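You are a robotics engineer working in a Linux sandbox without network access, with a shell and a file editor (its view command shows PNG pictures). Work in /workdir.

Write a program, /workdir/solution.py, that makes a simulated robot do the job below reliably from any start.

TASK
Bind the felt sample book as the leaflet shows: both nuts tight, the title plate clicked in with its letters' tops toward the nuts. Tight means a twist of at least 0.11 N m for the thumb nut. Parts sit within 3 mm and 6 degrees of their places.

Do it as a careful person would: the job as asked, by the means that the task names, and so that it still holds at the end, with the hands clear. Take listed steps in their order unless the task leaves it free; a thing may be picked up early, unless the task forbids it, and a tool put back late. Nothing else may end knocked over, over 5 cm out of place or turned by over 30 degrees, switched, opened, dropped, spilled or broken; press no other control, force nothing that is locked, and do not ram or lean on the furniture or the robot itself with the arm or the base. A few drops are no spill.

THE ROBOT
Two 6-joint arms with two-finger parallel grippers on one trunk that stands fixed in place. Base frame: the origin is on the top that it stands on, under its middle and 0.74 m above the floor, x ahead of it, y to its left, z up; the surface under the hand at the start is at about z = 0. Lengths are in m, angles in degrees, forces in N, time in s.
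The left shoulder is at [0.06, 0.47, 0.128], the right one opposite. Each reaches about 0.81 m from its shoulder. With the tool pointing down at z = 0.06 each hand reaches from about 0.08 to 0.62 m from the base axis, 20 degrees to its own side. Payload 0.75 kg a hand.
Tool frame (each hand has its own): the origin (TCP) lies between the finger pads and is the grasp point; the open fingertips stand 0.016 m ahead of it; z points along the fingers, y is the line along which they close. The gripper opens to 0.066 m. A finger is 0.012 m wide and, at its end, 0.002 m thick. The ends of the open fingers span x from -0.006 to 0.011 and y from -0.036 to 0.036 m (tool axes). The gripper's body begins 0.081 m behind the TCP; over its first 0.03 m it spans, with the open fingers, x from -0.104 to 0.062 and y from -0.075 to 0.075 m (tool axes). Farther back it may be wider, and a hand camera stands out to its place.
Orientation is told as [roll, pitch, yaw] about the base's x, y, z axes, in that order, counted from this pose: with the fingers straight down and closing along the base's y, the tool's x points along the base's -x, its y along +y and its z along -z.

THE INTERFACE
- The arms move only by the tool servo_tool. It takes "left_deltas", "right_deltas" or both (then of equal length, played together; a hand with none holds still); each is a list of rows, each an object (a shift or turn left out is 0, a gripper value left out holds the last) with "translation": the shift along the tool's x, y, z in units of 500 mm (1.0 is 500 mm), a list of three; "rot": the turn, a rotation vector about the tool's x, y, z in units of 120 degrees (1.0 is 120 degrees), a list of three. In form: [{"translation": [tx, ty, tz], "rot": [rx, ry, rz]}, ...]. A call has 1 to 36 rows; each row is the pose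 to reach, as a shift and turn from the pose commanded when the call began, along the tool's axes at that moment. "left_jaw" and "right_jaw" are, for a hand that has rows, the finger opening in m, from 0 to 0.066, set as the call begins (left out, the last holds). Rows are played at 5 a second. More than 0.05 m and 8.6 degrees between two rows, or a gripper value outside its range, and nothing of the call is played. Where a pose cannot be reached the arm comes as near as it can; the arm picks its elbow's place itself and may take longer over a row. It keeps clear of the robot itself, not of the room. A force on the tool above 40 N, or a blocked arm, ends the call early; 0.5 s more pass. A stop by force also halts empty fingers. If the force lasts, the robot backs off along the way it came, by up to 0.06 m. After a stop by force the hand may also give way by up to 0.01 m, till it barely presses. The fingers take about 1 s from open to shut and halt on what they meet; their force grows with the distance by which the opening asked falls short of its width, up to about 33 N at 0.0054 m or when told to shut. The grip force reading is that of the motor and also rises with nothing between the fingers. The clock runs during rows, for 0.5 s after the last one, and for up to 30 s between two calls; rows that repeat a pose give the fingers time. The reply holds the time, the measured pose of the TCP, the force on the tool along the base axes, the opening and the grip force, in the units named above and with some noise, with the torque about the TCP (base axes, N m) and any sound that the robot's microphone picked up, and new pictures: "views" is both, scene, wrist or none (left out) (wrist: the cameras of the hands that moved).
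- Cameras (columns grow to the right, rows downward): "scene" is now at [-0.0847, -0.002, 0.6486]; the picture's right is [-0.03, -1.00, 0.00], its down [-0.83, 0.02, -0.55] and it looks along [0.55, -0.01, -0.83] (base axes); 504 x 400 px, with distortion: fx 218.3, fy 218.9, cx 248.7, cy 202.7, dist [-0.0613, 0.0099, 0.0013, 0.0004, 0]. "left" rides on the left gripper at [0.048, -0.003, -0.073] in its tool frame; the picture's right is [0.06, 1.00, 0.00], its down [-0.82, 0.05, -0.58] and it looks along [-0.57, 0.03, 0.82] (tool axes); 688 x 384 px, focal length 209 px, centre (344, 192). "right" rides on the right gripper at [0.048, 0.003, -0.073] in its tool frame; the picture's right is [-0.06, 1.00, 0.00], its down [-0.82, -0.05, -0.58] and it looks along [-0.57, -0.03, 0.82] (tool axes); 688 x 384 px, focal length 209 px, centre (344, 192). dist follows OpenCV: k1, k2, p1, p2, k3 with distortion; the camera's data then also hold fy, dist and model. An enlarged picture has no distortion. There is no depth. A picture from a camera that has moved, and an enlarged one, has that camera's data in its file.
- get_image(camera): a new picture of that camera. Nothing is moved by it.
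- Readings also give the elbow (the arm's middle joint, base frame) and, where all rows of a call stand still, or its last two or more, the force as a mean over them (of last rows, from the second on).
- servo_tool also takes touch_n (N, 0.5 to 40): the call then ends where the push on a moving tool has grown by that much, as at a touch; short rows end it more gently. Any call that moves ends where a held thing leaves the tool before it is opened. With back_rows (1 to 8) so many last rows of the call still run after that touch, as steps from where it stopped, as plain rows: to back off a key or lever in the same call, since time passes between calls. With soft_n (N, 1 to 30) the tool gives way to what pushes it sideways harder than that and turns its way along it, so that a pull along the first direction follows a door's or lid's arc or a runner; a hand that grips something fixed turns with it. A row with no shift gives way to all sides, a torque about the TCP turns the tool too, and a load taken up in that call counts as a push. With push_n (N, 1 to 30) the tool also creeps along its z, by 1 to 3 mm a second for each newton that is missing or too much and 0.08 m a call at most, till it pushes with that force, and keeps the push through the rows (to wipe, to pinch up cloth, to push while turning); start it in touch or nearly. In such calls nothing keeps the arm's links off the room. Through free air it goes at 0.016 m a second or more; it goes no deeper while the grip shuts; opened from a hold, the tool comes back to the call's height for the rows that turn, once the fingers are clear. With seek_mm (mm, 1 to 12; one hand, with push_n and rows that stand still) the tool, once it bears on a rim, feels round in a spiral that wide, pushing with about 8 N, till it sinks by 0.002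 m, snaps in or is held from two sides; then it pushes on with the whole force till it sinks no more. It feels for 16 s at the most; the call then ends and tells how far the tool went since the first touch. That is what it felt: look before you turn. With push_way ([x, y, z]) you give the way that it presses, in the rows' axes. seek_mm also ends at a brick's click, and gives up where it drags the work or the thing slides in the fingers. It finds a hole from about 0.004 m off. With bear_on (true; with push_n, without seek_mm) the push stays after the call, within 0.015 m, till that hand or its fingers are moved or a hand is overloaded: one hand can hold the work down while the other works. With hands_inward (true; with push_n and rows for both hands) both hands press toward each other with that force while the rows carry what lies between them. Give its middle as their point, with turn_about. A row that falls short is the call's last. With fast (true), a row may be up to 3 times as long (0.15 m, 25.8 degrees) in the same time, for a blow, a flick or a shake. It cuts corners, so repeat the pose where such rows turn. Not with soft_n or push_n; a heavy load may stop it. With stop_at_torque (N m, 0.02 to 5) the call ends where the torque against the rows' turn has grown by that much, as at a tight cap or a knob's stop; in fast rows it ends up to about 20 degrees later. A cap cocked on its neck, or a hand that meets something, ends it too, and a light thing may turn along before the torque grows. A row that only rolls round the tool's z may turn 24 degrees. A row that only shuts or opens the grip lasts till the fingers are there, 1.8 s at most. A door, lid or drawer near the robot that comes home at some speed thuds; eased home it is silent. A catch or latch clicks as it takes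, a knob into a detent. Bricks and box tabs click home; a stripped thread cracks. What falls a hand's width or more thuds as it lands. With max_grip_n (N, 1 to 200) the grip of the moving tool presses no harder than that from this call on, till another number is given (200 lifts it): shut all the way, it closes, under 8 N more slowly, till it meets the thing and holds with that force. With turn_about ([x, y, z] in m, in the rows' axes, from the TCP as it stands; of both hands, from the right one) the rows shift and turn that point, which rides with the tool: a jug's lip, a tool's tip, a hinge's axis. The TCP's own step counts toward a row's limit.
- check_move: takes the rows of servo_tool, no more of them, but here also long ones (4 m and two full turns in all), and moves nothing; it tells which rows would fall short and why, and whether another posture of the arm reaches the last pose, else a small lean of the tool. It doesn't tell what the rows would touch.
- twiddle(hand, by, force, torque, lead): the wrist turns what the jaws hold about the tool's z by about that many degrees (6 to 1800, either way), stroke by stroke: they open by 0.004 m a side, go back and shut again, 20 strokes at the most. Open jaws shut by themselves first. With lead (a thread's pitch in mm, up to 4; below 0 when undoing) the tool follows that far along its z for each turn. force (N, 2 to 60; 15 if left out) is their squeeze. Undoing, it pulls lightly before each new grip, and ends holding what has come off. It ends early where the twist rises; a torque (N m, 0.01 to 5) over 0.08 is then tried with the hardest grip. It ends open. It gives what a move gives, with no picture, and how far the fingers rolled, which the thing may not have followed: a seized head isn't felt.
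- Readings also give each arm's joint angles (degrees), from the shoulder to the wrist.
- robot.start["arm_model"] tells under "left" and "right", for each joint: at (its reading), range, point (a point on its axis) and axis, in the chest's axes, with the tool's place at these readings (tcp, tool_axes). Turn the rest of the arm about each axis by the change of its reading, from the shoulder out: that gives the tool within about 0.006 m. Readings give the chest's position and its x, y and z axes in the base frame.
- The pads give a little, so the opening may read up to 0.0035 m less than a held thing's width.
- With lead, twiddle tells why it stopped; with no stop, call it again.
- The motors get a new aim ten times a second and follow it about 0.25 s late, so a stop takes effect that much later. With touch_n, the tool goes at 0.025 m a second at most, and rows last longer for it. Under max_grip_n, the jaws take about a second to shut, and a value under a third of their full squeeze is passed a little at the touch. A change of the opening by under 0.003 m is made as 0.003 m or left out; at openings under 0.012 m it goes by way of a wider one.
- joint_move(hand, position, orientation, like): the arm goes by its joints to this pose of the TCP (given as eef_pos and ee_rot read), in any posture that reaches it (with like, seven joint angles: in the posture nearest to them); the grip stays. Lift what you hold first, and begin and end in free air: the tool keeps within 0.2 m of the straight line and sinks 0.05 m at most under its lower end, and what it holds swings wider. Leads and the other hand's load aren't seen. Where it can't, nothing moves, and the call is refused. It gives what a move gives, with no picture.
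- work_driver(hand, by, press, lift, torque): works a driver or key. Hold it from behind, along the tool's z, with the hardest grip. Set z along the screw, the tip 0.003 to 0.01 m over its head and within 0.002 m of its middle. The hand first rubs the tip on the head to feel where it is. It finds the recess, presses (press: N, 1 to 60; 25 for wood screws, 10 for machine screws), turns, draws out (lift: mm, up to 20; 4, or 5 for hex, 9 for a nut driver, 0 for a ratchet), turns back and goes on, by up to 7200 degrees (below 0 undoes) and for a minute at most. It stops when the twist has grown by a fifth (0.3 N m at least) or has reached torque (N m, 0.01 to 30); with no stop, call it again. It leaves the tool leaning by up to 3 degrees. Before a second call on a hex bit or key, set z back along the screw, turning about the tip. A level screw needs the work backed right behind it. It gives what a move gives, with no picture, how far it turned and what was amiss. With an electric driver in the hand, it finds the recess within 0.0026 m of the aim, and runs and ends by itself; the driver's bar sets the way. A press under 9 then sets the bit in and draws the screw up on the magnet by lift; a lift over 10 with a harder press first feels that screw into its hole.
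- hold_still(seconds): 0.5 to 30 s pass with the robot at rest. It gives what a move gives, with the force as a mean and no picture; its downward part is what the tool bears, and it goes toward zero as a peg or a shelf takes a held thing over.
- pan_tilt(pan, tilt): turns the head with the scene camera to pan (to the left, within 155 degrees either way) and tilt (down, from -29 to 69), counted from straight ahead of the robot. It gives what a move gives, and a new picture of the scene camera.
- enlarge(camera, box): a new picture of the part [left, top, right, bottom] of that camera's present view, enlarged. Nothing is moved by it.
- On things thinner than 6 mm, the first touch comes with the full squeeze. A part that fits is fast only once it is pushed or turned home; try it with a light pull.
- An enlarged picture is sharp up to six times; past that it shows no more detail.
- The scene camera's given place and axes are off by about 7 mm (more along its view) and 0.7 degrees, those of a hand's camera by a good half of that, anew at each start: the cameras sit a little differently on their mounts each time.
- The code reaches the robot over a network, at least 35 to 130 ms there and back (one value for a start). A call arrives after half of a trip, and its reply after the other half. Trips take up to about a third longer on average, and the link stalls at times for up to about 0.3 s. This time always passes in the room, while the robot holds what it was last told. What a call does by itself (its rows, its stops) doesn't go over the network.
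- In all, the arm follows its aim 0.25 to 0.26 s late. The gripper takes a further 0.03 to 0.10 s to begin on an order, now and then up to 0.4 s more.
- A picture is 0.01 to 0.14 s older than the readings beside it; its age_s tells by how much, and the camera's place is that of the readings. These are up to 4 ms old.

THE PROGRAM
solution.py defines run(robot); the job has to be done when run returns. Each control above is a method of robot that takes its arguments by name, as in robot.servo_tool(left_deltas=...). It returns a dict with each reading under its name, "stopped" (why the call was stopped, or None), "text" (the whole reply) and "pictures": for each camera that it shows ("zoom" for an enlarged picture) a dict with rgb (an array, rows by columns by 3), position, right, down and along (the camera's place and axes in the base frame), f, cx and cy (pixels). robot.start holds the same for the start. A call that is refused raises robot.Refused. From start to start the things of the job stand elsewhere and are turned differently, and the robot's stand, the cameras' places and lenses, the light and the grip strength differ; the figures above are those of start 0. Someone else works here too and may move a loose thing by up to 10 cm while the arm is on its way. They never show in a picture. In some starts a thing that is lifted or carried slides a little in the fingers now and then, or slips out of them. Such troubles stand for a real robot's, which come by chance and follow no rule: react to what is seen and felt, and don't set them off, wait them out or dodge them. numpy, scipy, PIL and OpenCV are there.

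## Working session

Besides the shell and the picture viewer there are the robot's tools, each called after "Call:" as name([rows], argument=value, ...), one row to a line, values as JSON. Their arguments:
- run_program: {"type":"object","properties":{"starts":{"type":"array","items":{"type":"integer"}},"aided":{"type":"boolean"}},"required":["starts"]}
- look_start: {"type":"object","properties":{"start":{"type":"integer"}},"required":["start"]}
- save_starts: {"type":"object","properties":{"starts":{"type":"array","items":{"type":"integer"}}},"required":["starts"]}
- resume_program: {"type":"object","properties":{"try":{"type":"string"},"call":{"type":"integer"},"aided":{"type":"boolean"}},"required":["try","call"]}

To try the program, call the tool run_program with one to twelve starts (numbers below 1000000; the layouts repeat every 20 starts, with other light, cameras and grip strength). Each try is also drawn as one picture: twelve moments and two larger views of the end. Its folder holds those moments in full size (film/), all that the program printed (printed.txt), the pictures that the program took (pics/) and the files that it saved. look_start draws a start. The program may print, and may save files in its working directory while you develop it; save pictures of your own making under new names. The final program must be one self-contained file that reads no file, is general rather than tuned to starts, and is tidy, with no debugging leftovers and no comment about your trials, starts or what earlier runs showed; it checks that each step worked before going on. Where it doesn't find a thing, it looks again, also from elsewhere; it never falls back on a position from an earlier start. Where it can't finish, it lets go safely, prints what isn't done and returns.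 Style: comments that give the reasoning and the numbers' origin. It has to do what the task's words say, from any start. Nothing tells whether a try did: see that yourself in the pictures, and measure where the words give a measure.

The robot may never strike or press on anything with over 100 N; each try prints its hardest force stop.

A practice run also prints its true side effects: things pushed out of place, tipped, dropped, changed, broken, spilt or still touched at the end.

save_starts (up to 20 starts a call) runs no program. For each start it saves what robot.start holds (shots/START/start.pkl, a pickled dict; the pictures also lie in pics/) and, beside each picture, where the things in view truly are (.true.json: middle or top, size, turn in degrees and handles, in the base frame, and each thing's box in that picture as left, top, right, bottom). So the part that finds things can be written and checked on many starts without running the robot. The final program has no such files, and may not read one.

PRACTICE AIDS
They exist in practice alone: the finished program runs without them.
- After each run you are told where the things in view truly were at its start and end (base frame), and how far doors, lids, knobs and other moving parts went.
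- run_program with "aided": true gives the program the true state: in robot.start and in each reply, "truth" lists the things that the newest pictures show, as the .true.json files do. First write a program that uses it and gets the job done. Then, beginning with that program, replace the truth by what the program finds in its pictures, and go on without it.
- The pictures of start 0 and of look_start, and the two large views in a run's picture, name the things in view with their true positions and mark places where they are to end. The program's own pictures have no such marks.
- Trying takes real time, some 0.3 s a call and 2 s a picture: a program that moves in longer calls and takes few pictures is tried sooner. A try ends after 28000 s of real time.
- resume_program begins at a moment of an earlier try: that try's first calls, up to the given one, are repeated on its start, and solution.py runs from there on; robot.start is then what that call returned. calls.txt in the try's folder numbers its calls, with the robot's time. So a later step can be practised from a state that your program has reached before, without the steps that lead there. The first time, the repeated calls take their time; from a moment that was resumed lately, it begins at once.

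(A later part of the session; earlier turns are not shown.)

```bash
cd /workdir; cat src/a_vision.py
```

```text
from contextlib import suppress
from functools import lru_cache
from itertools import product

import cv2
import numpy as np
from scipy.linalg import block_diag
from scipy.ndimage import gaussian_filter1d
from scipy.spatial import ConvexHull
from scipy.spatial.transform import Rotation

MM = 0.001
DEG = np.pi / 180
UP = np.array([0.0, 0.0, 1.0])
CAMERA = "camera"
WALL = 0.7


# ---------------------------------------------------------------- poses

def pose(rot=None, at=(0, 0, 0)):
    T = np.eye(4)
    if rot is not None:
        T[:3, :3] = rot
    T[:3, 3] = at
    return T


def turn(vector):
    return Rotation.from_rotvec(vector).as_matrix()


def turn_vector(rot):
    return Rotation.from_matrix(rot).as_rotvec()


def inverse(T):
    return pose(T[:3, :3].T, -T[:3, :3].T @ T[:3, 3])


def apply(T, points):
    return np.asarray(points) @ T[:3, :3].T + T[:3, 3]


def unit(v):
    return v / np.maximum(np.linalg.norm(v, axis=-1, keepdims=True), 1e-12)


def nudged(T, step):
    """T shifted by step[:3] and turned by step[3:] about its own origin (outer axes)."""
    return pose(turn(step[3:]) @ T[:3, :3], T[:3, 3] + step[:3])


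def gap(goal, now):
    """The step for which nudged(now, step) is goal."""
    return np.r_[goal[:3, 3] - now[:3, 3], turn_vector(goal[:3, :3] @ now[:3, :3].T)]


# ---------------------------------------------------------------- shapes

class Solid:
    """A convex piece of one colour, in mm; colour None only hides what is behind it.

    A flat piece may have upright holes, each given as (x, y, radius).
    """

    def __init__(self, corners, colour, edges=True, holes=()):
        self.corners = np.array(corners, float) * MM
        self.colour = None if colour is None else np.array(colour, float)
        self.holes = np.array(holes, float) * MM
        hull = ConvexHull(self.corners)
        self.planes, face = np.unique(hull.equations.round(7), axis=0, return_inverse=True)
        face = face.ravel()
        found = []  # each edge: its two corners and the two faces that meet in it
        for i, (triangle, neighbours) in enumerate(zip(hull.simplices, hull.neighbors)):
            for k, j in enumerate(neighbours):
                if edges and colour is not None and face[i] < face[j]:
                    found.append([*np.delete(triangle, k), face[i], face[j]])
        faces = self.planes[:, 2].argmin(), self.planes[:, 2].argmax()
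        for x, y, radius in self.holes:
            for z in (self.corners[:, 2].min(), self.corners[:, 2].max()):
                found += [[len(self.corners) + k, len(self.corners) + (k + 1) % 24, *faces] for k in range(24)]
                self.corners = np.vstack([self.corners, ring(x, y, z, radius, 24)])
        self.edges = np.array(found, int).reshape(-1, 4)


def ring(x, y, z, radius, sides):
    angles = np.arange(sides) * 2 * np.pi / sides
    return np.c_[x + radius * np.cos(angles), y + radius * np.sin(angles), np.full(sides, z)]


def box(xs, ys, zs, colour, **more):
    return Solid([(x, y, z) for x in xs for y in ys for z in zs], colour, **more)


def drum(x, y, profile, colour, sides=16, **more):
    """An upright round piece; profile lists (radius, height)."""
    return Solid(np.vstack([ring(x, y, z, r, sides) for r, z in profile]), colour, **more)


def spread_of(shift, turning):
    """Covariance of a step, from standard deviations in mm and degrees (one each, or three)."""
    return np.diag(np.r_[np.broadcast_to(shift, 3) * MM, np.broadcast_to(turning, 3) * DEG] ** 2)


def turned_spread(spread, rot):
    both = block_diag(rot, rot)
    return both @ spread @ both.T


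def at_least(spread, least):
    """The spread, widened wherever it is narrower than a diagonal one."""
    scale = np.sqrt(np.outer(np.diag(least), np.diag(least)))
    values, vectors = np.linalg.eigh(spread / scale)
    return (vectors * np.maximum(values, 1)) @ vectors.T * scale


class Thing:
    """Solids at a pose T that is known within `spread`.

    A thing that rides on another, or on the CAMERA, goes with it, and its spread counts from there.
    """

    def __init__(self, name, solids, T, spread=None, rides=None):
        self.name, self.solids, self.T, self.spread, self.rides = name, solids, T, spread, rides

    def shape(self):
        return np.vstack([solid.corners for solid in self.solids])

    def corners(self):
        return apply(self.T, self.shape())


# ---------------------------------------------------------------- pictures

OPPONENTS = np.array([[1, -1, 0], [0.55, 0.55, -1.1]], np.float32)


def tones(rgb):
    """Log brightness and two hue ratios. A shadow changes the first and leaves the others."""
    light = rgb.mean(-1, keepdims=True) + 20
    return np.concatenate([np.log(light), rgb @ OPPONENTS.T / light], -1)


def contrasts(profiles):
    """The steps in brightness and hue along colour profiles, relative to each one's mean brightness."""
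    steps = np.diff(profiles, axis=1) / (profiles.mean((1, 2), keepdims=True) + 20)
    return np.concatenate([steps.mean(-1, keepdims=True), steps @ OPPONENTS.T], -1)


class View:
    """A picture, its lens, and T, where the camera is believed to be (x right, y down)."""

    def __init__(self, picture, T):
        rgb = np.ascontiguousarray(picture["rgb"])
        self.f, self.centre = picture["f"], np.array([picture["cx"], picture["cy"]]) - 0.5
        if "dist" in picture:
            K = np.array([[self.f, 0, self.centre[0]], [0, picture["fy"], self.centre[1]], [0, 0, 1]])
            plain = np.array([[self.f, 0, self.centre[0]], [0, self.f, self.centre[1]], [0, 0, 1]])
            rgb = cv2.undistort(rgb, K, np.array(picture["dist"], float), None, plain)
        self.rgb, self.T = rgb.astype(np.float32), T
        self.size = np.array(rgb.shape[1::-1])
        self.blurred = {}

    def smooth(self, scale):
        if scale not in self.blurred:
            self.blurred[scale] = cv2.GaussianBlur(self.rgb, (0, 0), 0.7 * scale)
        return self.blurred[scale]

    def project(self, points):
        local = apply(inverse(self.T), points)
        return local[..., :2] / np.maximum(local[..., 2:], 1e-6) * self.f + self.centre

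    def rays(self, pixels):
        flat = (np.asarray(pixels, float) - self.centre) / self.f
        return np.concatenate([flat, np.ones_like(flat[..., :1])], -1) @ self.T[:3, :3].T

    def on_level(self, pixels, z):
        rays = self.rays(pixels)
        return self.T[:3, 3] + rays * (z - self.T[2, 3]) / rays[..., 2:]

    def blur(self, thing):
        """By how many pixels a thing's edges may be off."""
        size = np.linalg.norm(thing.corners() - thing.T[:3, 3], axis=1).mean()
        variance = np.linalg.eigvalsh(thing.spread[:3, :3] + thing.spread[3:, 3:] * size ** 2)[-1]
        return self.f * np.sqrt(variance) / np.linalg.norm(thing.T[:3, 3] - self.T[:3, 3])

    def holds(self, pixels, margin=0):
        return np.all((pixels >= margin) & (pixels <= self.size - 1 - margin), axis=-1)


def camera_pose(picture):
    axes = np.column_stack([picture["right"], picture["down"], picture["along"]])
    return pose(Rotation.from_matrix(axes).as_matrix(), picture["position"])


def sample(image, pixels):
    flat = np.asarray(pixels, np.float32).reshape(-1, 2)
    rows = -(-len(flat) // 1000)
    padded = np.zeros((rows * 1000, 2), np.float32)
    padded[:len(flat)] = flat
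    out = cv2.remap(image, padded.reshape(rows, 1000, 2), None, cv2.INTER_LINEAR,
                    borderMode=cv2.BORDER_REPLICATE)
    return out.reshape(rows * 1000, -1)[:len(flat)].reshape(*np.shape(pixels)[:-1], -1)


def render(view, things, pixels):
    """Colour, depth and index of the thing that the model shows at these pixels.

    The colour is NaN where it is unknown: on the robot and beyond the model.
    """
    shape = pixels.shape[:-1]
    pixels = pixels.reshape(-1, 2)
    rays = view.rays(pixels)
    depth = np.full(len(rays), np.inf)
    colour = np.full((len(rays), 3), np.nan)
    owner = np.full(len(rays), -1)
    u, v = pixels.T.copy()
    for index, thing in enumerate(things):
        to_camera = inverse(view.T) @ thing.T
        eye = apply(inverse(thing.T), view.T[:3, 3])
        for solid in thing.solids:
            local = apply(to_camera, solid.corners)
            if local[:, 2].max() < 0.005:
                continue
            flat = local[:, :2] / np.maximum(local[:, 2:], 1e-4) * view.f + view.centre
            low, high = flat.min(0), flat.max(0)
            near = np.flatnonzero((u >= low[0]) & (u <= high[0]) & (v >= low[1]) & (v <= high[1]))
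            if not len(near):
                continue
            normals = solid.planes[:, :3] @ thing.T[:3, :3].T
            slope = rays[near] @ normals.T
            with np.errstate(divide="ignore", invalid="ignore"):
                t = -(solid.planes[:, :3] @ eye + solid.planes[:, 3]) / slope
            entries = np.where(slope < 0, t, -np.inf)
            face = entries.argmax(1)
            enter = entries.max(1)
            leave = np.where(slope > 0, t, np.inf).min(1)
            hit = (enter < leave) & (enter > 0) & (enter < depth[near])
            # Light comes from above: upright faces show about two thirds as bright.
            shade = 0.65 + 0.35 * np.clip(normals[face, 2], 0, 1)
            for x, y, radius in solid.holes:
                way = (rays[near] @ thing.T[:3, :3])[:, :2]
                enters, leaves = (np.linalg.norm(eye[:2] + way * d[:, None] - [x, y], axis=1) < radius
                                  for d in (enter, leave))
                hit &= ~(enters & leaves)
                shade[enters], enter[enters] = WALL, leave[enters]
            near = near[hit]
            depth[near], owner[near] = enter[hit], index
            colour[near] = np.nan if solid.colour is None else shade[hit, None] * solid.colour
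    return colour.reshape(*shape, 3), depth.reshape(shape), owner.reshape(shape)


def outline(view, thing, spacing):
    """Points on the outlines of a thing's solids, their edges' directions (its own axes), and weights."""
    eye = apply(inverse(thing.T), view.T[:3, 3])
    starts, ends, tags = [], [], []
    for number, solid in enumerate(thing.solids):
        facing = solid.planes[:, :3] @ eye + solid.planes[:, 3] > 0
        edges = solid.edges[facing[solid.edges[:, 2]] != facing[solid.edges[:, 3]]]
        starts.append(solid.corners[edges[:, 0]])
        ends.append(solid.corners[edges[:, 1]])
        tags.append(np.c_[np.full(len(edges), number), edges[:, :2]])
    starts, ends, tags = np.concatenate(starts), np.concatenate(ends), np.concatenate(tags)
    # Cut every edge into 1 mm bits, then keep one bit for each `spacing` pixels.
    counts = np.ceil(np.linalg.norm(ends - starts, axis=1) / MM).astype(int)
    edge = np.repeat(np.arange(len(counts)), counts)
    share = (np.arange(len(edge)) - np.repeat(np.cumsum(counts) - counts, counts) + 0.5) / counts[edge]
    bit = (ends - starts)[edge] / counts[edge, None]
    points = starts[edge] + share[:, None] * (ends - starts)[edge]
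    pixels = view.project(apply(thing.T, points))
    length = np.linalg.norm(view.project(apply(thing.T, points + bit)) - pixels, axis=1)
    length = np.where(view.holds(pixels, 2), np.minimum(length, spacing), 0)
    keep = np.diff(np.floor(np.cumsum(length) / spacing), prepend=0) > 0
    return points[keep], unit(bit[keep]), np.c_[tags[edge], share][keep]


class Edges:
    """The model's edges, looked for in a picture.

    Across each edge the model's colour profile is slid along the picture's, so that
    neighbouring edges and side faces are allowed for. Steps are scale / 2 pixels, and
    score holds the correlation for up to reach * scale pixels either way.
    """

    def __init__(self, view, things, wanted, scale, reach):
        self.view, self.step, self.slide = view, scale / 2, int(2 * reach)
        parts = [(things[i].T, i, *outline(view, things[i], 3.5 + 1.5 * scale)) for i in wanted]
        index = np.concatenate([np.full(len(p), i) for _, i, p, _, _ in parts])
        tags = np.concatenate([p for _, _, _, _, p in parts])
        world = np.concatenate([apply(T, p) for T, _, p, _, _ in parts])
        ahead = np.concatenate([apply(T, p + d * 1e-4) for T, _, p, d, _ in parts])
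        pixels = view.project(world)
        tangent = unit(view.project(ahead) - pixels)
        normal = tangent[:, ::-1] * [1, -1]

        def across(steps, sideways=0.0):
            return (pixels + sideways * tangent)[:, None] + steps[:, None] * normal[:, None]

        half = 8
        steps = (np.arange(-half, half) + 0.5) * self.step
        # The two profiles beside a point differ at corners, where an edge has no one normal.
        colour = render(view, things, np.stack([across(steps, -1.2), across(steps, 1.2)]))[0]
        depth = render(view, things, across(np.array([-0.02, 0.02])))[1].min(1)
        model = tones(colour.mean(0))
        jump = model[:, half] - model[:, half - 1]
        use = (np.isfinite(model).all((1, 2)) & view.holds(across(steps[[0, -1]])).all(1)
               & (depth > apply(inverse(view.T), world)[:, 2] - 0.7 * MM)
               & (np.abs(colour[0] - colour[1]).max(2).mean(1) < 6)
               & (np.linalg.norm(jump, axis=1) > 0.12))
        pixels, tangent, normal, jump = pixels[use], tangent[use], normal[use], jump[use]
        self.index, self.points, self.tags = index[use], world[use], tags[use]
        self.pixels, self.normal = pixels, normal
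        self.score = np.zeros((len(pixels), 2 * self.slide + 1))
        if not len(pixels):
            return
        # Where the hue changes, brightness gets little say, as shadows lie beside most parts.
        say = np.ones_like(jump)[:, None]
        say[:, 0, 0] = np.clip(1.1 - 3 * np.linalg.norm(jump[:, 1:], axis=1), 0.3, 1)
        model = contrasts(gaussian_filter1d(colour.mean(0)[use], 1.9, axis=1, mode="nearest")) * say
        steps = (np.arange(-half - self.slide, half + self.slide) + 0.5) * self.step
        seen = np.mean([sample(view.smooth(scale), across(steps, s)) for s in (-1.5, 0, 1.5)], axis=0)
        window = np.hanning(2 * half + 1)[1:-1]
        seen = np.lib.stride_tricks.sliding_window_view(contrasts(seen) * say, len(window), axis=1)
        power = np.einsum("nwc,nwc,w->n", model, model, window)[:, None]
        # The added power keeps faint grain from correlating as well as a real edge.
        self.score = np.einsum("nscw,nwc,w->ns", seen, model, window) / np.sqrt(
            power * (np.einsum("nscw,nscw,w->ns", seen, seen, window) + 0.04 * power))

    def slopes(self, about):
        """How far each edge moves across itself (pixels) for a step of its thing about a point."""
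        local = apply(inverse(self.view.T), self.points)
        flat = local[:, :2] / local[:, 2:]
        shift = np.c_[self.normal, -np.sum(self.normal * flat, axis=1)] * self.view.f / local[:, 2:]
        shift = shift @ self.view.T[:3, :3].T
        return np.c_[shift, np.cross(self.points - about, shift)]

    def vote(self, slopes, mean, spread):
        """The step, from a normal prior, that most edges agree with (cross-entropy search)."""
        random = np.random.default_rng(0)
        gain = np.pad(np.clip(self.score - 0.5, 0, None), ((0, 0), (1, 1)))
        rows = np.arange(len(gain))
        stiffness = np.linalg.inv(spread)
        best, cloud = mean[None], spread
        for count in (1500, 500, 500, 300, 300, 300):
            tries = best[random.integers(len(best), size=count)]
            tries = np.vstack([best, tries + random.standard_normal((count, 6)) @ np.linalg.cholesky(cloud).T])
            columns = np.rint(tries @ slopes.T / self.step).astype(int) + self.slide + 1
            worth = gain[rows, columns.clip(0, gain.shape[1] - 1)].sum(1)
            worth -= 0.5 * np.einsum("ni,ij,nj->n", tries - mean, stiffness, tries - mean)
            best = tries[np.argsort(-worth)[:25]]
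            cloud = 0.4 * np.cov(best.T) + 0.1 * cloud
        return best[0]

    def peaks(self, expected):
        """Each edge's offset (pixels) and correlation at its best peak near the expected offset."""
        offsets = np.arange(-self.slide, self.slide + 1) * self.step
        near = self.score - ((offsets - expected[:, None]) / (12 * self.step)) ** 2
        inner = self.score[:, 1:-1]
        summit = (inner >= self.score[:, :-2]) & (inner >= self.score[:, 2:])
        best = np.where(summit, near[:, 1:-1], -9).argmax(1) + 1
        rows = np.arange(len(best))
        before, peak, after = (self.score[rows, best + k] for k in (-1, 0, 1))
        fine = np.clip(0.5 * (after - before) / np.maximum(2 * peak - before - after, 1e-6), -1, 1)
        return offsets[best] + fine * self.step, np.where(summit[rows, best - 1], peak, 0)


def fit(view, things, free, levels, camera=None, marks=()):
    """Move the free things, and the camera if its spread is given, onto the picture's edges.

    marks are things that stay put and tell where the camera is. levels lists (scale, reach)
    from coarse to fine. Returns the last edges, with how well each was met, and the
    covariance that is left (the camera's block first).
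    """
    blocks = ([] if camera is None else [view]) + free
    stiffness = np.linalg.inv(block_diag(*[camera if b is view else b.spread for b in blocks]))
    believed = [b.T.copy() for b in blocks]
    riders = [[t for t in things if t.rides == (CAMERA if b is view else b)] for b in blocks]
    # A step of the camera moves all that does not ride on it, the other way.
    sways = np.array([[(t is b or t in own) - (b is view) for t in things] for b, own in zip(blocks, riders)])
    wanted = [i for i, t in enumerate(things) if t in free or t in marks or t.rides in free and t.spread is not None]
    for scale, reach in levels:
        edges = Edges(view, things, wanted, scale, reach)
        slopes = np.hstack([edges.slopes(b.T[:3, 3]) * sway[edges.index, None] for b, sway in zip(blocks, sways)])
        mean = np.concatenate([gap(T, b.T) for T, b in zip(believed, blocks)])
        wide = len(blocks) == 1 and reach > 4
        step = edges.vote(slopes, mean, np.linalg.inv(stiffness)) if wide else 0 * mean
        for k in range(8):
            if k % 3 == 0:
                offsets, peak = edges.peaks(slopes @ step)
            miss = offsets - slopes @ step
            noise = scale * max(0.4, 0.7 ** k * reach / 4)
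            # Neighbouring points share their errors, so four of them count as one.
            weight = np.clip((peak - 0.55) / 0.25, 0, 1) / (1 + (miss / noise / 2) ** 2) ** 2 / noise ** 2 / 4
            information = slopes.T @ (slopes * weight[:, None]) + stiffness
            step = np.linalg.solve(information, slopes.T @ (weight * offsets) + stiffness @ mean)
        before = [b.T for b in blocks]
        for b, own in zip(blocks, step.reshape(-1, 6)):
            b.T = nudged(b.T, own)
        for b, T, own in zip(blocks, before, riders):
            carry = b.T @ inverse(T)
            believed = [carry @ was if other in own else was for was, other in zip(believed, blocks)]
            for thing in own:
                thing.T = carry @ thing.T
    edges.miss, edges.peak, edges.offsets = offsets - slopes @ step, peak, offsets
    edges.met = (peak > 0.7) & (np.abs(edges.miss) < 1.2 * scale)
    return edges, np.linalg.inv(information)


def coarse_levels(blur):
    """The levels that catch edges lying off by a standard deviation of `blur` pixels."""
    scale = np.clip(blur / 4, 1, 6)
    return [] if blur < 2 else [(scale, 10)] + [(scale / 2, 4)] * int(scale > 2)


def level_pose(at, yaw=0.0):
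    return pose(turn(UP * yaw), at)


def from_above(centre, pixel, side):
    """An empty, square view straight down on a point from far up, x to the right."""
    return View({"rgb": np.zeros((side, side, 3)), "f": 5 / pixel, "cx": side / 2, "cy": side / 2},
                pose(np.diag([1.0, -1.0, -1.0]), centre + 5 * UP))


def all_pixels(view):
    return np.stack(np.meshgrid(*map(np.arange, view.size)), -1).astype(float)


def unlike(seen, colour):
    """How badly tones match a colour, up to 9. Brightness counts least, as shadows change it."""
    return np.minimum(np.sum(((seen - tones(colour)) / [0.35, 0.13, 0.2]) ** 2, axis=-1), 9)


def true_tones(view, things, pixels):
    """The picture's tones at these pixels, with its exposure and colour cast taken out."""
    grid = all_pixels(view)[::8, ::8]
    ratio = render(view, things, grid)[0] / (sample(view.rgb, grid) + 1)
    known = np.isfinite(ratio[..., 0])
    return tones((sample(view.rgb, pixels) + 1) * (np.median(ratio[known], axis=0) if known.any() else 1))


def presence(view, things, thing):
    """The share of a thing's visible face that looks more like it than like what lies behind it."""
    flat = view.project(thing.corners())
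    pixels = np.stack(np.meshgrid(*np.linspace(flat.min(0), flat.max(0), 60).T), -1).reshape(-1, 2)
    pixels = pixels[view.holds(pixels)]
    own, _, owner = render(view, things, pixels)
    behind = render(view, [t for t in things if t is not thing], pixels)[0]
    telling = (owner == things.index(thing)) & (unlike(tones(own), behind) > 2)
    if telling.sum() < 30:
        return 0.0
    seen = true_tones(view, things, pixels[telling])
    return np.mean(unlike(seen, own[telling]) < unlike(seen, behind[telling]))


def dark_shift(view, points, span):
    """The shift, up to span each way, that lays these points nearest to the outline of what is dark."""
    dark = cv2.threshold(view.smooth(1).mean(-1).astype(np.uint8), 0, 1, cv2.THRESH_OTSU)[1]
    distance = sum(cv2.distanceTransform(side, cv2.DIST_L2, 3) for side in (dark, 1 - dark))
    shifts = np.stack(np.meshgrid(*[np.linspace(-span, span, 25)] * 3), -1).reshape(-1, 1, 3)
    return shifts[sample(distance, view.project(points + shifts)).mean((1, 2)).argmin(), 0]


def likely_places(view, others, part, near, allowed):
    """Where the part, laid flat, would explain the picture better than the other things do.

    Gives up to three (point that its middle is seen against, yaw), the best first.
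    """
    pixel = 1.5 * MM
    ground = from_above(near, pixel, 340)
    points = ground.on_level(all_pixels(ground), near[2])
    pixels = view.project(points)
    expected = render(view, others, pixels)[0]
    usable = view.holds(pixels) & np.isfinite(expected[..., 0]) & allowed(points)
    seen = true_tones(view, others, pixels)
    misfit = np.nan_to_num(unlike(seen, expected))
    sketch = from_above(part.middle, pixel, 101)
    pattern = render(sketch, [Thing("", part.solids, np.eye(4))], all_pixels(sketch))[0]
    colours = np.unique([solid.colour for solid in part.solids], axis=0)
    gains = [((misfit - unlike(seen, colour)) * usable).astype(np.float32) for colour in colours]
    masks = [np.isclose(pattern, colour, atol=1).all(-1).astype(np.float32) for colour in colours]
    yaws = np.arange(0, 360, part.yaw_step)
    scores = np.array([sum(cv2.filter2D(gain, -1, cv2.warpAffine(mask, turning, mask.shape))
                           for gain, mask in zip(gains, masks))
                       for turning in (cv2.getRotationMatrix2D(tuple(sketch.centre), yaw, 1) for yaw in yaws.tolist())])
    best, found = scores.max(0) / np.sum(masks) * allowed(points), []
    while len(found) < 3 and best.max() > 1.2:
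        row, column = np.unravel_index(best.argmax(), best.shape)
        found.append((points[row, column], yaws[scores[:, row, column].argmax()] * DEG, best.max()))
        best[np.linalg.norm(points - points[row, column], axis=-1) < 0.8 * part.width] = 0
    return found


def ways_to_lie(view, others, part, place, yaw):
    """The poses in which the part could rest where it is seen, each as (worth, pose, spread)."""
    own = part.shape() - part.middle
    xs, ys, _ = np.linspace(own.min(0), own.max(0), 30).T
    footprint = view.project(place + np.array([(x, y, 0) for x in xs for y in ys]) @ turn(UP * yaw).T)
    behind = view.T[2, 3] + view.rays(footprint)[:, 2] * render(view, others, footprint)[1]
    # It rests on the lowest or the highest of what is under it; a rail takes up a twentieth of a page.
    floors = np.unique(np.percentile(np.clip(behind, 0, 0.05), [10, 96], method="nearest").round(3))
    ways = []
    for (worth, tilt, spread), heading, floor in product(part.postures, part.look_alike, floors):
        rot = turn(UP * (yaw + heading)) @ turn(tilt)
        at = view.on_level(view.project(place), floor - (own @ rot[2]).min())
        ways.append((worth, pose(rot, at - rot @ part.middle), spread))
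    return ways


def weigh(view, others, part, ways):
    """Fit each way to a picture. Edges that are met add to its worth and missed ones take from it."""
    weighed = []
    for worth, T, spread in ways:
        trial = Thing(part.name, part.solids, T, spread)
        edges, after = fit(view, others + [trial], [trial], coarse_levels(view.blur(trial)) + [(1.5, 3), (1, 3)])
        # The next picture's camera is itself a little off.
        weighed.append((worth + 2 * edges.met.sum() - len(edges.met), trial.T,
                        np.diag(np.minimum(np.diag(spread), np.diag(after + spread_of(1, 2))))))
    weighed.sort(key=lambda way: -way[0])
    return [way for way in weighed if way[0] > weighed[0][0] - 35]


def clearance(one, other):
    """A lower bound for the distance between two things, from their solids' face planes."""
    def gaps(thing, facing):
        corners = apply(inverse(thing.T) @ facing.T, facing.shape())
        firsts = np.cumsum([0] + [len(solid.corners) for solid in facing.solids[:-1]])
        return np.array([np.minimum.reduceat(corners @ solid.planes[:, :3].T + solid.planes[:, 3], firsts).max(1)
                         for solid in thing.solids])
    return np.maximum(gaps(one, other), gaps(other, one).T).min()
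```

```bash
cd /workdir; cat src/b_kit.py src/c_arm.py
```

```text
# ---------------------------------------------------------------- the kit
# Sizes (mm) and colours were measured in close pictures of the kit. The board's axes:
# x away from the robot, y to the left, origin on the table under its middle. A part with
# holes has its origin on its underside, midway between the holes.

TABLE, BOARD, RIM, WOOD = (130, 130, 126), (78, 78, 76), (42, 38, 36), (108, 82, 54)
CARD, STRIP, BRASS, BLACK = (132, 131, 124), (96, 76, 52), (105, 76, 16), (20, 20, 20)
FELTS = {"green": (34, 82, 34), "blue": (28, 50, 112), "red": (112, 28, 26),
         "yellow": (140, 108, 18), "pink": (130, 72, 86)}  # in the leaflet's order
LEAF_PLACES = [(-72, 175), (108, -175), (108, 175), (-72, -175), (18, 175)]
COVER_PLACE = (18, -175)
SPACER_PLACES = [(-90, 335), (0, 335), (90, 335), (-90, -335), (0, -335)]
HOLES = [(0, 40, 3.3), (0, -40, 3.3)]
BOARD_TOP, RAIL_TOP, POST_TOP = 12 * MM, 20 * MM, 42 * MM  # the posts from the back's underside
RESTING = spread_of([0.3, 0.3, 0.15], [0.1, 0.1, 0.15])  # how far a thing at rest may be off
IN_NEST = spread_of([0.7, 0.7, 0.1], [0.1, 0.1, 0.6])  # the back cover has 1 mm of play


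class Part(Thing):
    """A thing to be handled. T is None while it is lost, and `last` is where it was last known.

    It is gripped across `width` at `middle`, with the fingers' lowest corner `bite` below
    its underside, and it adds `rise` to the stack.
    """

    play = spread_of([0.35, 0.35, 0.4], [0.2, 0.6, 0.35])  # 6 mm holes on 5 mm posts
    yaw_step, look_alike = 4, (0, np.pi)
    # How it may lie, as (head start in edges met, tilt, spread): flat is the likeliest.
    postures = [(10, np.zeros(3), spread_of([3, 3, 0.2], [0.2, 0.2, 3]))] + [
        (0, np.array([x, y, 0]) * DEG, spread_of(5, [6, 10, 4]))
        for x, y in [*product((0, -14, 14), (0, -25, 25)), (0, -50), (0, 50), (0, -75), (0, 75)]]

    def __init__(self, name, solids, T, middle, width, rise, bite=1.7):
        super().__init__(name, solids, T, RESTING)
        self.middle, self.width, self.rise, self.bite = np.array(middle) * MM, width * MM, rise * MM, bite * MM
        self.last, self.home = T[:3, 3], T @ pose(at=self.middle)  # home: on its rails
        self.seat = None  # its place in the back cover's axes
        self.misses = 0  # how often in a row the fingers failed to get it

    def lose(self):
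        if self.T is not None:
            self.T, self.last, self.rides = None, self.T[:3, 3], None


class Nut(Part):
    play = spread_of([0.15, 0.15, 1], 0.5)
    yaw_step, look_alike = 360, (0,)
    postures = [(5, np.array([tilt, 0, 0]), spread_of([3, 3, 0.2], 0.2)) for tilt in (0, np.pi)] + [
        (0, np.array([np.cos(way), np.sin(way), 0]) * tilt * DEG, spread_of([3, 3, 1], 12))
        for tilt in (90, 55, 135) for way in np.arange(10) * np.pi / 5]

    def __init__(self, near):
        super().__init__("thumb nut", nut_solids(), near, (0, 0, 8.1), 18, 13)
        self.lose()  # the nuts have no fixed place


def board_solids():
    solids = [box((-600, 600), (-900, 900), (-10, 0), TABLE, edges=False),
              box((-140, 140), (-415, 415), (0, 12), RIM),
              box((-136, 136), (-415, 415), (11, 12.5), BOARD),
              box((141, 400), (-260, 260), (0, 0.5), 0.6 * np.array(TABLE), edges=False)]  # in the leaflet's shade
    for s in (-1, 1):
        for x, y in SPACER_PLACES:
            solids.append(box((x - 14, x + 14), (y + s * 46, y + s * 54), (12, 20), WOOD))
        for x, y in LEAF_PLACES + [COVER_PLACE]:
            solids.append(box((x - 34.5, x - 8.5), (y + s * 41, y + s * 49), (12, 20), WOOD))
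        solids.append(box((86, 114), (s * 12, s * 20), (12, 20), WOOD))
        solids.append(drum(35, s * 40, [(2, 12), (2, 19)], 0.8 * np.array(WOOD), sides=12))
        for t in (-1, 1):  # the corners of the nest
            solids.append(box((t * 28.3 - 60, t * 36 - 60), (s * 55.7, s * 77), (12, 15), WOOD))
            solids.append(box((t * 14.7 - 60, t * 36 - 60), (s * 69.3, s * 77), (12, 15), WOOD))
    return solids


def leaflet_solids():
    return [Solid([(x, y, z) for x, z in ((162, 0), (172, 0), (358, 266), (348, 266)) for y in (-230, 230)],
                  TABLE, edges=False)]


def leaf_solids(number, felt):
    return [box((-44, 8), (-57, 65), (0, 2), CARD, holes=HOLES),
            box((-40.8, -11.1), (-52.8, 61), (1.5, 4.6), felt),
            box((8 - 10.4 * number, -2.4 - 10.4 * number), (-68, -57), (0, 2), felt, edges=False)]


def cover_solids():
    frame = [box((-27 + s * 10.4, -27 + s * 12.1), (-28.3, 36.3), (2, 5), BRASS) for s in (-1, 1)]
    frame += [box((-39.1, -14.9), (4 + s * 30.5, 4 + s * 32.3), (2, 5), BRASS) for s in (-1, 1)]
    return [box((-44, 8), (-57, 65), (0, 3), (20, 54, 52), holes=HOLES)] + frame


def back_solids():
    posts = [drum(0, y, [(2.5, 4), (2.5, 40.9), (1.6, 42)], BRASS) for _, y, _ in HOLES]
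    return [box((-46, 10), (-69, 69), (0, 4.8), (34, 36, 42))] + posts


def nut_solids():
    """Collar, cone, knurled head and top, and the bore's two dark mouths. The head mirrors the dark ground."""
    return [drum(0, 0, [(6.2, 0), (6.2, 2)], BRASS),
            drum(0, 0, [(6.2, 1.8), (8.9, 3.8)], BRASS, sides=24),
            drum(0, 0, [(8.9, 3.8), (8.9, 11.9)], 0.75 * np.array(BRASS), sides=24),
            drum(0, 0, [(8.9, 11.9), (7.7, 13)], BRASS, sides=24),
            *[drum(0, 0, [(r, z - 0.03), (r, z + 0.03)], (40, 28, 8)) for r, z in ((3.5, 0), (2.7, 13))]]


def finger_solids(opening):
    """The fingers, from the middle of their ends: true to shape for 20 mm, masked beyond."""
    solids = []
    for s in (-1, 1):
        def level(z, xs, ys):
            return [(x, s * (opening / MM / 2 + y), z) for x in xs for y in ys]
        solids += [Solid(level(0, (-1.25, 8.85), (0, 1.55)) + level(-20, (-8.8, 12.6), (2.1, 10.6)), BLACK),
                   Solid(level(-15, (-7.7, 12.3), (1, 9)) + level(-80, (-37, 25), (5, 42)), None),
                   Solid(level(-58, (-19, 28), (16, 110)) + level(-85, (-19, 28), (16, 110)), None)]
    return solids


@lru_cache
def hand_solids(narrow, wide):
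    """The room that the hand takes while its fingers go between two openings, with 1.5 mm to spare."""
    solids = [box((-104, 62), (-75, 75), (-127, -97), None), box((-45, 45), (-45, 45), (-230, -127), None),
              box((28, 67), (-25, 25), (-110, -76), None)]  # body, wrist and camera
    for s in (-1, 1):
        def level(z, xs, thickness):
            return [(x, s * y, z) for x in xs for y in (narrow / MM / 2, wide / MM / 2 + thickness)]
        solids += [Solid(level(0, (-2.7, 10.3), 3) + level(-20, (-10.3, 14.1), 12), None),
                   Solid(level(-20, (-10.3, 14.1), 12) + level(-85, (-38, 28), 43), None)]
    return solids


class Kit:
    """Everything on the board, where it is believed to be."""

    def __init__(self, T):
        def at(x, y, z=RAIL_TOP / MM):
            return T @ pose(at=np.array([x, y, z]) * MM)
        self.board = Thing("board", board_solids(), T)
        self.leaflet = Thing("leaflet", leaflet_solids(), T)
        self.back = Part("back cover", back_solids(), at(-42, 0, 12), (-18, 0, 0), 56, 5, bite=-1)
        self.pages = []  # bottom to top, as the leaflet shows them
        for number, (colour, felt) in enumerate(FELTS.items()):
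            self.pages += [
                Part(f"{colour} leaf", leaf_solids(number, felt), at(*LEAF_PLACES[number]), (-18, 0, 0), 52, 2),
                Part(f"spacer {number + 1}", [box((-8, 8), (-57, 57), (0, 2.9), STRIP, holes=HOLES)],
                     at(*SPACER_PLACES[number]), (0, 0, 0), 16, 3)]
        self.cover = Part("front cover", cover_solids(), at(*COVER_PLACE), (-18, 0, 0), 52, 3, bite=0.4)
        self.pages.append(self.cover)
        for page, height in zip(self.pages, np.cumsum([part.rise for part in [self.back, *self.pages]])):
            page.seat = pose(at=height * UP)
        self.plate = Part("title plate", [box((-10.3, 10.3), (-30.5, 30.5), (0, 5.3), (135, 135, 132))],
                          at(100, 0), (0, 0, 0), 20, 6, bite=-1.8)
        self.plate.seat = self.cover.seat @ pose(at=np.array([-27, 4, 3]) * MM)
        self.nuts = [Nut(at(60, 0)), Nut(at(60, 0))]

    def things(self):
        return [t for t in (self.board, self.leaflet, self.back, *self.pages, self.plate, *self.nuts) if t.T is not None]

    def seated(self, part):
        """Whether the part lies in its seat, in any way round that has the same shape."""
        if part.seat is None:
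            return False
        there = apply(self.back.T @ part.seat, part.shape())
        return np.linalg.norm(part.corners()[:, None] - there, axis=2).min(1).max() < 3 * MM

    def hangs(self, page):
        """Whether a page is jammed aslant with both holes on the posts."""
        holes = np.array(HOLES) * [MM, MM, 0]
        there = apply(inverse(self.back.T) @ page.T, holes)
        return page.T[2, 2] < np.cos(8 * DEG) and np.abs(np.abs(there) - np.abs(holes))[:, :2].max() < 2.5 * MM

    def bind(self, part):
        """From now on the part is taken to lie in its seat and to move with the back cover."""
        part.T, part.rides = self.back.T @ part.seat, self.back
        self.disturb()

    def disturb(self):
        """After a touch the book may stand anywhere in its play, and its upper parts in theirs."""
        self.back.spread = IN_NEST
        bound = [t for t in self.things() if t.rides is self.back]
        buried = [t for t in bound if t in self.pages][:-2]
        for part in bound:
            part.T, part.spread = self.back.T @ part.seat, None if part in buried else part.play

    def within(self, points):
        """The space where parts are sought: the board and the table around it, up to the leaflet."""
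        local = apply(inverse(self.board.T), points)
        return (local[..., 0] > -0.26) & (local[..., 0] < 0.172) & (np.abs(local[..., 1]) < 0.5)


# ---------------------------------------------------------------- an arm

JOINTS = [0, 1, 3, 4, 5, 6]  # the third of the seven readings is no joint
TIPS = pose(at=(0, 0, 16 * MM))  # "tool" below is the middle of the finger ends, 16 mm past the TCP
FINGERS_DOWN = np.diag([-1.0, 1.0, -1.0])
ROLL = np.eye(6)[5]  # the last joint, here counted anticlockwise as seen from behind either hand
SUBSETS = [np.flatnonzero([k >> j & 1 for j in range(6)]) for k in range(1, 64)]

# What lies between an arm's readings and the truth, as standard deviations: the arm's
# stand, its joints' zeros, their flex per metre of lever, the camera's seat on its mount,
# and a rest that changes with the posture.
STAND, ZEROS, FLEX, MOUNT, REST = slice(0, 6), slice(6, 12), slice(12, 18), slice(18, 24), slice(24, 30)
REST_SPREAD = spread_of(0.6, 0.1)
ERROR_SPREAD = block_diag(spread_of([14, 12, 1.5], [0.2, 0.2, 1]),
                          np.diag((np.array([1.5, 1, 1, 3, 2.5, 3, 0.1, 2, 2, 2, 2, 0.1]) * DEG) ** 2),
                          spread_of([0.6, 0.6, 0.3], 0.5), REST_SPREAD)

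# Measured in free air: a joint hangs below its command by SAG per metre of lever, and friction
# holds it STICKING + GRINDING * lever short of there. It lands within about SCATTER.
SAG = np.array([0, 2.05, 1.6, 0, 0, 0]) * DEG
STICKING = np.array([0.2, 0.15, 0.2, 0.16, 0.2, 0.17]) * DEG
GRINDING = np.array([0, 1.4, 1.0, 0, 0, 0]) * DEG
SAG_LOAD = 8  # N on the hand bend the joints as far as SAG
SCATTER = 0.17 * DEG

# The elbow reads 11 degrees when the arm is straight. Plans keep 25 mm of reach in hand for
# the way there and for aligning, and 10 degrees of roll.
STRETCHED, BENT, ROLLED = 16 * DEG, 45 * DEG, 160 * DEG


class Arm:
    """One arm. Poses are true ones: its pictures teach it how far off its readings are."""

    def __init__(self, robot, side):
        self.robot, self.side, self.sign = robot, side, 1 if side == "left" else -1
        start, model = robot.start, robot.start["arm_model"][side]
        chest = pose(np.transpose(start["chest axes"]), start["chest position"])
        self.mirror = np.where(ROLL, -np.sign(np.dot(model["axis"][-1], model["tool_axes"][2])), 1)
        self.home = np.array(model["at"])[JOINTS] * DEG * self.mirror
        self.limits = np.sort(np.array(model["range"])[JOINTS] * DEG * self.mirror[:, None])
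        self.points = apply(chest, np.array(model["point"])[JOINTS])
        self.axes = unit(np.array(model["axis"])[JOINTS] @ chest[:3, :3].T) * self.mirror[:, None]
        self.end = chest @ pose(np.transpose(model["tool_axes"]), model["tcp"])
        self.end[:3, :3] = turn(turn_vector(self.end[:3, :3]))
        self.errors, self.spread = np.zeros(len(ERROR_SPREAD)), ERROR_SPREAD.copy()
        self.trim = np.zeros((2, 6))  # learnt extra lead for each joint, going down and going up
        self.held = self.grip = self.taken_from = None
        self.heard = ""
        self.read(start)
        self.looked_from = self.aim = self.easy = self.q
        self.sent = self.chain(self.q)[0]
        self.field = View(start["pictures"][side], camera_pose(start["pictures"][side]))
        self.mount = inverse(self.sent) @ self.field.T
        self.eye = inverse(TIPS) @ self.mount

    def chain(self, q):
        """The TCP as the robot reads it at these joint angles, and its Jacobian."""
        moved, axes, points = np.eye(4), np.empty((6, 3)), np.empty((6, 3))
        for j, rot in enumerate(turn(self.axes * (q - self.home)[:, None])):
            axes[j], points[j] = moved[:3, :3] @ self.axes[j], apply(moved, self.points[j])
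            moved = moved @ pose(rot, self.points[j] - rot @ self.points[j])
        T = moved @ self.end
        return T, np.vstack([np.cross(axes, T[:3, 3] - points).T, axes.T])

    def read(self, reply):
        self.reply, self.opening = reply, reply[f"{self.side}_opening"]
        self.heard += reply.get("heard") or ""
        self.q = np.array(reply[f"{self.side}_joint angles"])[JOINTS] * DEG * self.mirror
        rot = Rotation.from_euler("xyz", reply[f"{self.side}_ee_rot"], degrees=True).as_matrix()
        self.refine(pose(rot @ FINGERS_DOWN, reply[f"{self.side}_eef_pos"]), 1)

    def refine(self, tcp, trust):
        """The joints read to 0.1 degree only; the TCP's reading refines them about fivefold."""
        T, jacobian = self.chain(self.q)
        weight = 1 / leeway_of(1, 1)
        self.q = self.q + np.linalg.lstsq(np.vstack([jacobian * weight[:, None], np.eye(6) * trust / DEG]),
                                          np.r_[gap(tcp, T) * weight, np.zeros(6)], rcond=None)[0]

    def picture(self, around=None):
        """A picture from the hand, enlarged up to threefold around the points if any are given."""
        if around is None:
            picture = self.robot.get_image(camera=self.side)["pictures"][self.side]
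        else:
            self.field.T, size = self.camera(), self.field.size
            pixels = self.field.project(around)
            half = size / 2 * np.clip(np.max((np.ptp(pixels, axis=0) + 30) / size), 1 / 3, 1)
            middle = np.clip((pixels.min(0) + pixels.max(0)) / 2, half, size - half)
            box = np.r_[middle - half, middle + half].round().astype(int).tolist()
            picture = self.robot.enlarge(camera=self.side, box=box)["pictures"]["zoom"]
        self.refine(camera_pose(picture) @ inverse(self.mount), 0.1)  # a joint may have slipped meanwhile
        return picture

    def tool(self, q=None, errors=None):
        q, errors = self.q if q is None else q, self.errors if errors is None else errors
        bent = q + errors[ZEROS] + errors[FLEX] * self.chain(q)[1][2]
        return nudged(nudged(np.eye(4), errors[STAND]) @ self.chain(bent)[0] @ TIPS, errors[REST])

    def camera(self, errors=None):
        errors = self.errors if errors is None else errors
        return self.tool(errors=errors) @ nudged(np.eye(4), errors[MOUNT]) @ self.eye

    def camera_doubt(self):
        """How the camera's pose depends on the errors, and its spread before a new picture."""
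        keep = np.ones(len(self.errors))
        keep[REST] = np.exp(-np.linalg.norm((self.q - self.looked_from)[:5]) / (40 * DEG) - 0.01)
        self.errors, self.spread, self.looked_from = self.errors * keep, self.spread * np.outer(keep, keep), self.q
        self.spread[REST, REST] += REST_SPREAD * (1 - keep[-1] ** 2)
        now = self.camera()
        slopes = np.column_stack([gap(self.camera(self.errors + 1e-6 * e), now) / 1e-6 for e in np.eye(len(keep))])
        return slopes, slopes @ self.spread @ slopes.T + spread_of(0.05, 0.02)

    def learn(self, slopes, before, seen_from, after):
        """A Kalman update from where a picture turned out to be taken."""
        gain = self.spread @ slopes.T @ np.linalg.inv(before)
        self.errors = self.errors + gain @ gap(seen_from, self.camera())
        self.spread = self.spread - gain @ (before - after) @ gain.T

    def slopes(self, q, point):
        """The Jacobian of a point that moves with the tool."""
        T, jacobian = self.chain(q + self.errors[ZEROS])
        jacobian[:3] += np.cross(jacobian[3:].T, point - T[:3, 3]).T
        return jacobian

    def solve(self, goal, q):
        """Joint angles near q that bring the tool to goal, or None if that is out of reach."""
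        left = self.tool(q)[:3, :3].T @ goal[:3, :3]
        q = q - ROLL * np.arctan2(left[1, 0] - left[0, 1], left[0, 0] + left[1, 1])  # or the wrist might flip
        for _ in range(25):
            T = self.tool(q)
            step = np.linalg.lstsq(self.slopes(q, T[:3, 3]), gap(goal, T), rcond=1e-4)[0]
            q = q + step / max(1, np.abs(step).max() / 0.3)
            if np.abs(step).max() < 1e-4:
                q[5] = (q[5] + np.pi) % (2 * np.pi) - np.pi
                inside = np.all((q > self.limits[:, 0] + 4 * DEG) & (q < self.limits[:, 1] - 4 * DEG))
                return q if inside and min(q[2], q[4]) > STRETCHED else None
        return None

    def reaches(self, goal):
        q = self.solve(goal, self.easy)
        return q is not None and q[2] > BENT and abs(q[5]) < ROLLED

    def command(self, q, way):
        """What to ask of the joints so that they get to q, moving each the given way (-1 to 1)."""
        lever = -self.chain(q)[1][2]
        lead = STICKING + GRINDING * np.abs(lever) + np.where(way > 0, self.trim[1], self.trim[0])
        return q - SAG * lever + way * lead + (1 - np.abs(way)) * (self.trim[1] - self.trim[0]) / 2

    def play(self, aims, jaw=None, **options):
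        """Send joint commands as rows. Rows count from the last commanded pose, so that is tracked."""
        for first in range(0, len(aims), 36):
            poses = [self.chain(aim)[0] for aim in aims[first:first + 36]]
            steps = [inverse(self.sent) @ T for T in poses]
            options[f"{self.side}_deltas"] = [
                {"translation": (D[:3, 3] / 0.5).tolist(), "rot": (turn_vector(D[:3, :3]) / (120 * DEG)).tolist()}
                for D in steps]
            if jaw is not None:
                options[f"{self.side}_jaw"] = float(jaw)
            try:
                self.read(self.robot.servo_tool(**options))
            except self.robot.Refused as refusal:
                raise Setback(refusal) from refusal
            self.sent, self.aim = poses[-1], aims[first + len(poses) - 1]
            if self.reply["stopped"]:
                self.sent, self.aim = self.chain(self.q)[0], self.q  # a stop leaves the command where the arm is
                raise Setback(self.reply["stopped"])

    def hold(self, rows=1, jaw=None, **options):
        self.play([self.aim] * rows, jaw, **options)

    def roll(self, by):
        """Turn the last joint alone, within the 24 degrees that such a row may have."""
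        count = int(abs(by) / (23 * DEG)) + 1
        self.play([self.aim + ROLL * by * k / count for k in range(1, count + 1)])

    def bend(self, force):
        """What to add to the joints' command so that the hand bears straight down with this force.

        Asking for a deeper pose would push sideways too, through the wrist.
        """
        return -SAG * self.chain(self.q)[1][2] * force / SAG_LOAD

    def press(self, force, rows=3, **options):
        self.play([self.command(self.q, np.sign(self.bend(1))) + self.bend(force)] * rows, **options)

    def twist(self):
        """The torque that resists a clockwise roll."""
        return -np.dot(self.reply[f"{self.side}_torque"], self.chain(self.q)[0][:3, 2])

    def resync(self):
        """A joint move is the one way to give the commanded pose outright; this one stays in place."""
        self.aim = self.command(self.q, np.zeros(6))
        self.sent = self.chain(self.aim)[0]
        angles = Rotation.from_matrix(self.sent[:3, :3] @ FINGERS_DOWN).as_euler("xyz", degrees=True)
        self.read(self.robot.joint_move(hand=self.side, position=self.sent[:3, 3].tolist(),
                                        orientation=angles.tolist()))

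    def follow(self, path, touching=False, bear=0, **options):
        """Lead the joints along a path, then ease off to where friction holds them best."""
        start, goal = self.q, path[-1]
        way = np.clip(np.diff([start, *path], axis=0) / (0.08 * DEG), -1, 1)
        aims = [self.command(q, w) + self.bend(bear) for q, w in zip(path, way)]
        idle = np.all(np.array(path) == start, axis=0)
        aims = [np.where(idle, self.aim, aim) for aim in aims + aims[-1:] + [self.command(goal, 0 * goal)]]
        self.play(aims, **options)
        if not touching:
            for j in np.flatnonzero(np.abs(way[-1]) == 1):
                up = int(way[-1, j] > 0)
                self.trim[up, j] = np.clip(self.trim[up, j] + 0.3 * (goal - self.q)[j] * way[-1, j],
                                           -STICKING[j], 2 * STICKING[j] + 0.5 * GRINDING[j])

    def move(self, *goals, pace=25 * MM, **options):
        """Straight lines through the goals, at most `pace` and 6 degrees a row.

        The roll is led by its joint, so it goes the way round that keeps within its range.
        """
        def joints(goal, near):
            q = self.solve(goal, near)
            if q is None:
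                raise Setback(f"the {self.side} arm cannot reach {goal[:3, 3].round(3)}")
            return q

        def rolled(T, angle):
            return T @ pose(turn(-UP * angle))

        path = [self.q]
        for goal in goals:
            first, last = path[-1][5], joints(goal, path[-1])[5]
            start = rolled(self.tool(path[-1]), -first)
            step = gap(rolled(goal, -last), start)
            count = int(max(np.linalg.norm(step[:3]) / pace,
                            (np.linalg.norm(step[3:]) + abs(last - first)) / (7 * DEG))) + 1
            for share in np.arange(1, count + 1) / count:
                path.append(joints(rolled(nudged(start, step * share), first + share * (last - first)), path[-1]))
        self.follow(path[1:], **options)

    def nudge(self, goal, frame, leeway, **options):
        """One small step of tool @ frame toward goal, by the joints that leave the least error.

        Every joint that moves adds its scatter, so the long levers stay still where they can.
        """
        now = self.tool() @ frame
        slopes, miss = self.slopes(self.q, now[:3, 3]) / leeway[:, None], gap(goal, now) / leeway
        best = None
        for subset in SUBSETS:
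            part = slopes[:, subset]
            step = np.linalg.solve(part.T @ part + np.eye(len(subset)) / (4 * DEG) ** 2, part.T @ miss)
            cost = np.sum((part @ step - miss) ** 2) + np.sum(part ** 2) * SCATTER ** 2
            if best is None or cost < best[0]:
                best = cost, subset, step
        q = self.q.copy()
        q[best[1]] += best[2] / max(1, np.abs(best[2]).max() / (4 * DEG))  # what one row may turn
        self.follow([q], **options)

    def settle(self, goal, frame, leeway, tries=12, **options):
        """Nudge until within the leeway (shifts and turns about the base's axes).

        A tilt gets twice its leeway, as mending it takes the joints that scatter most.
        """
        for _ in range(tries):
            if np.all(np.abs(gap(goal, self.tool() @ frame)) < leeway * [1, 1, 1, 2, 2, 1]):
                return True
            self.nudge(goal, frame, leeway, **options)
        return False


class Setback(Exception):
    """A step did not work out."""


def leeway_of(shift, turning):
    return np.sqrt(np.diag(spread_of(shift, turning)))
```

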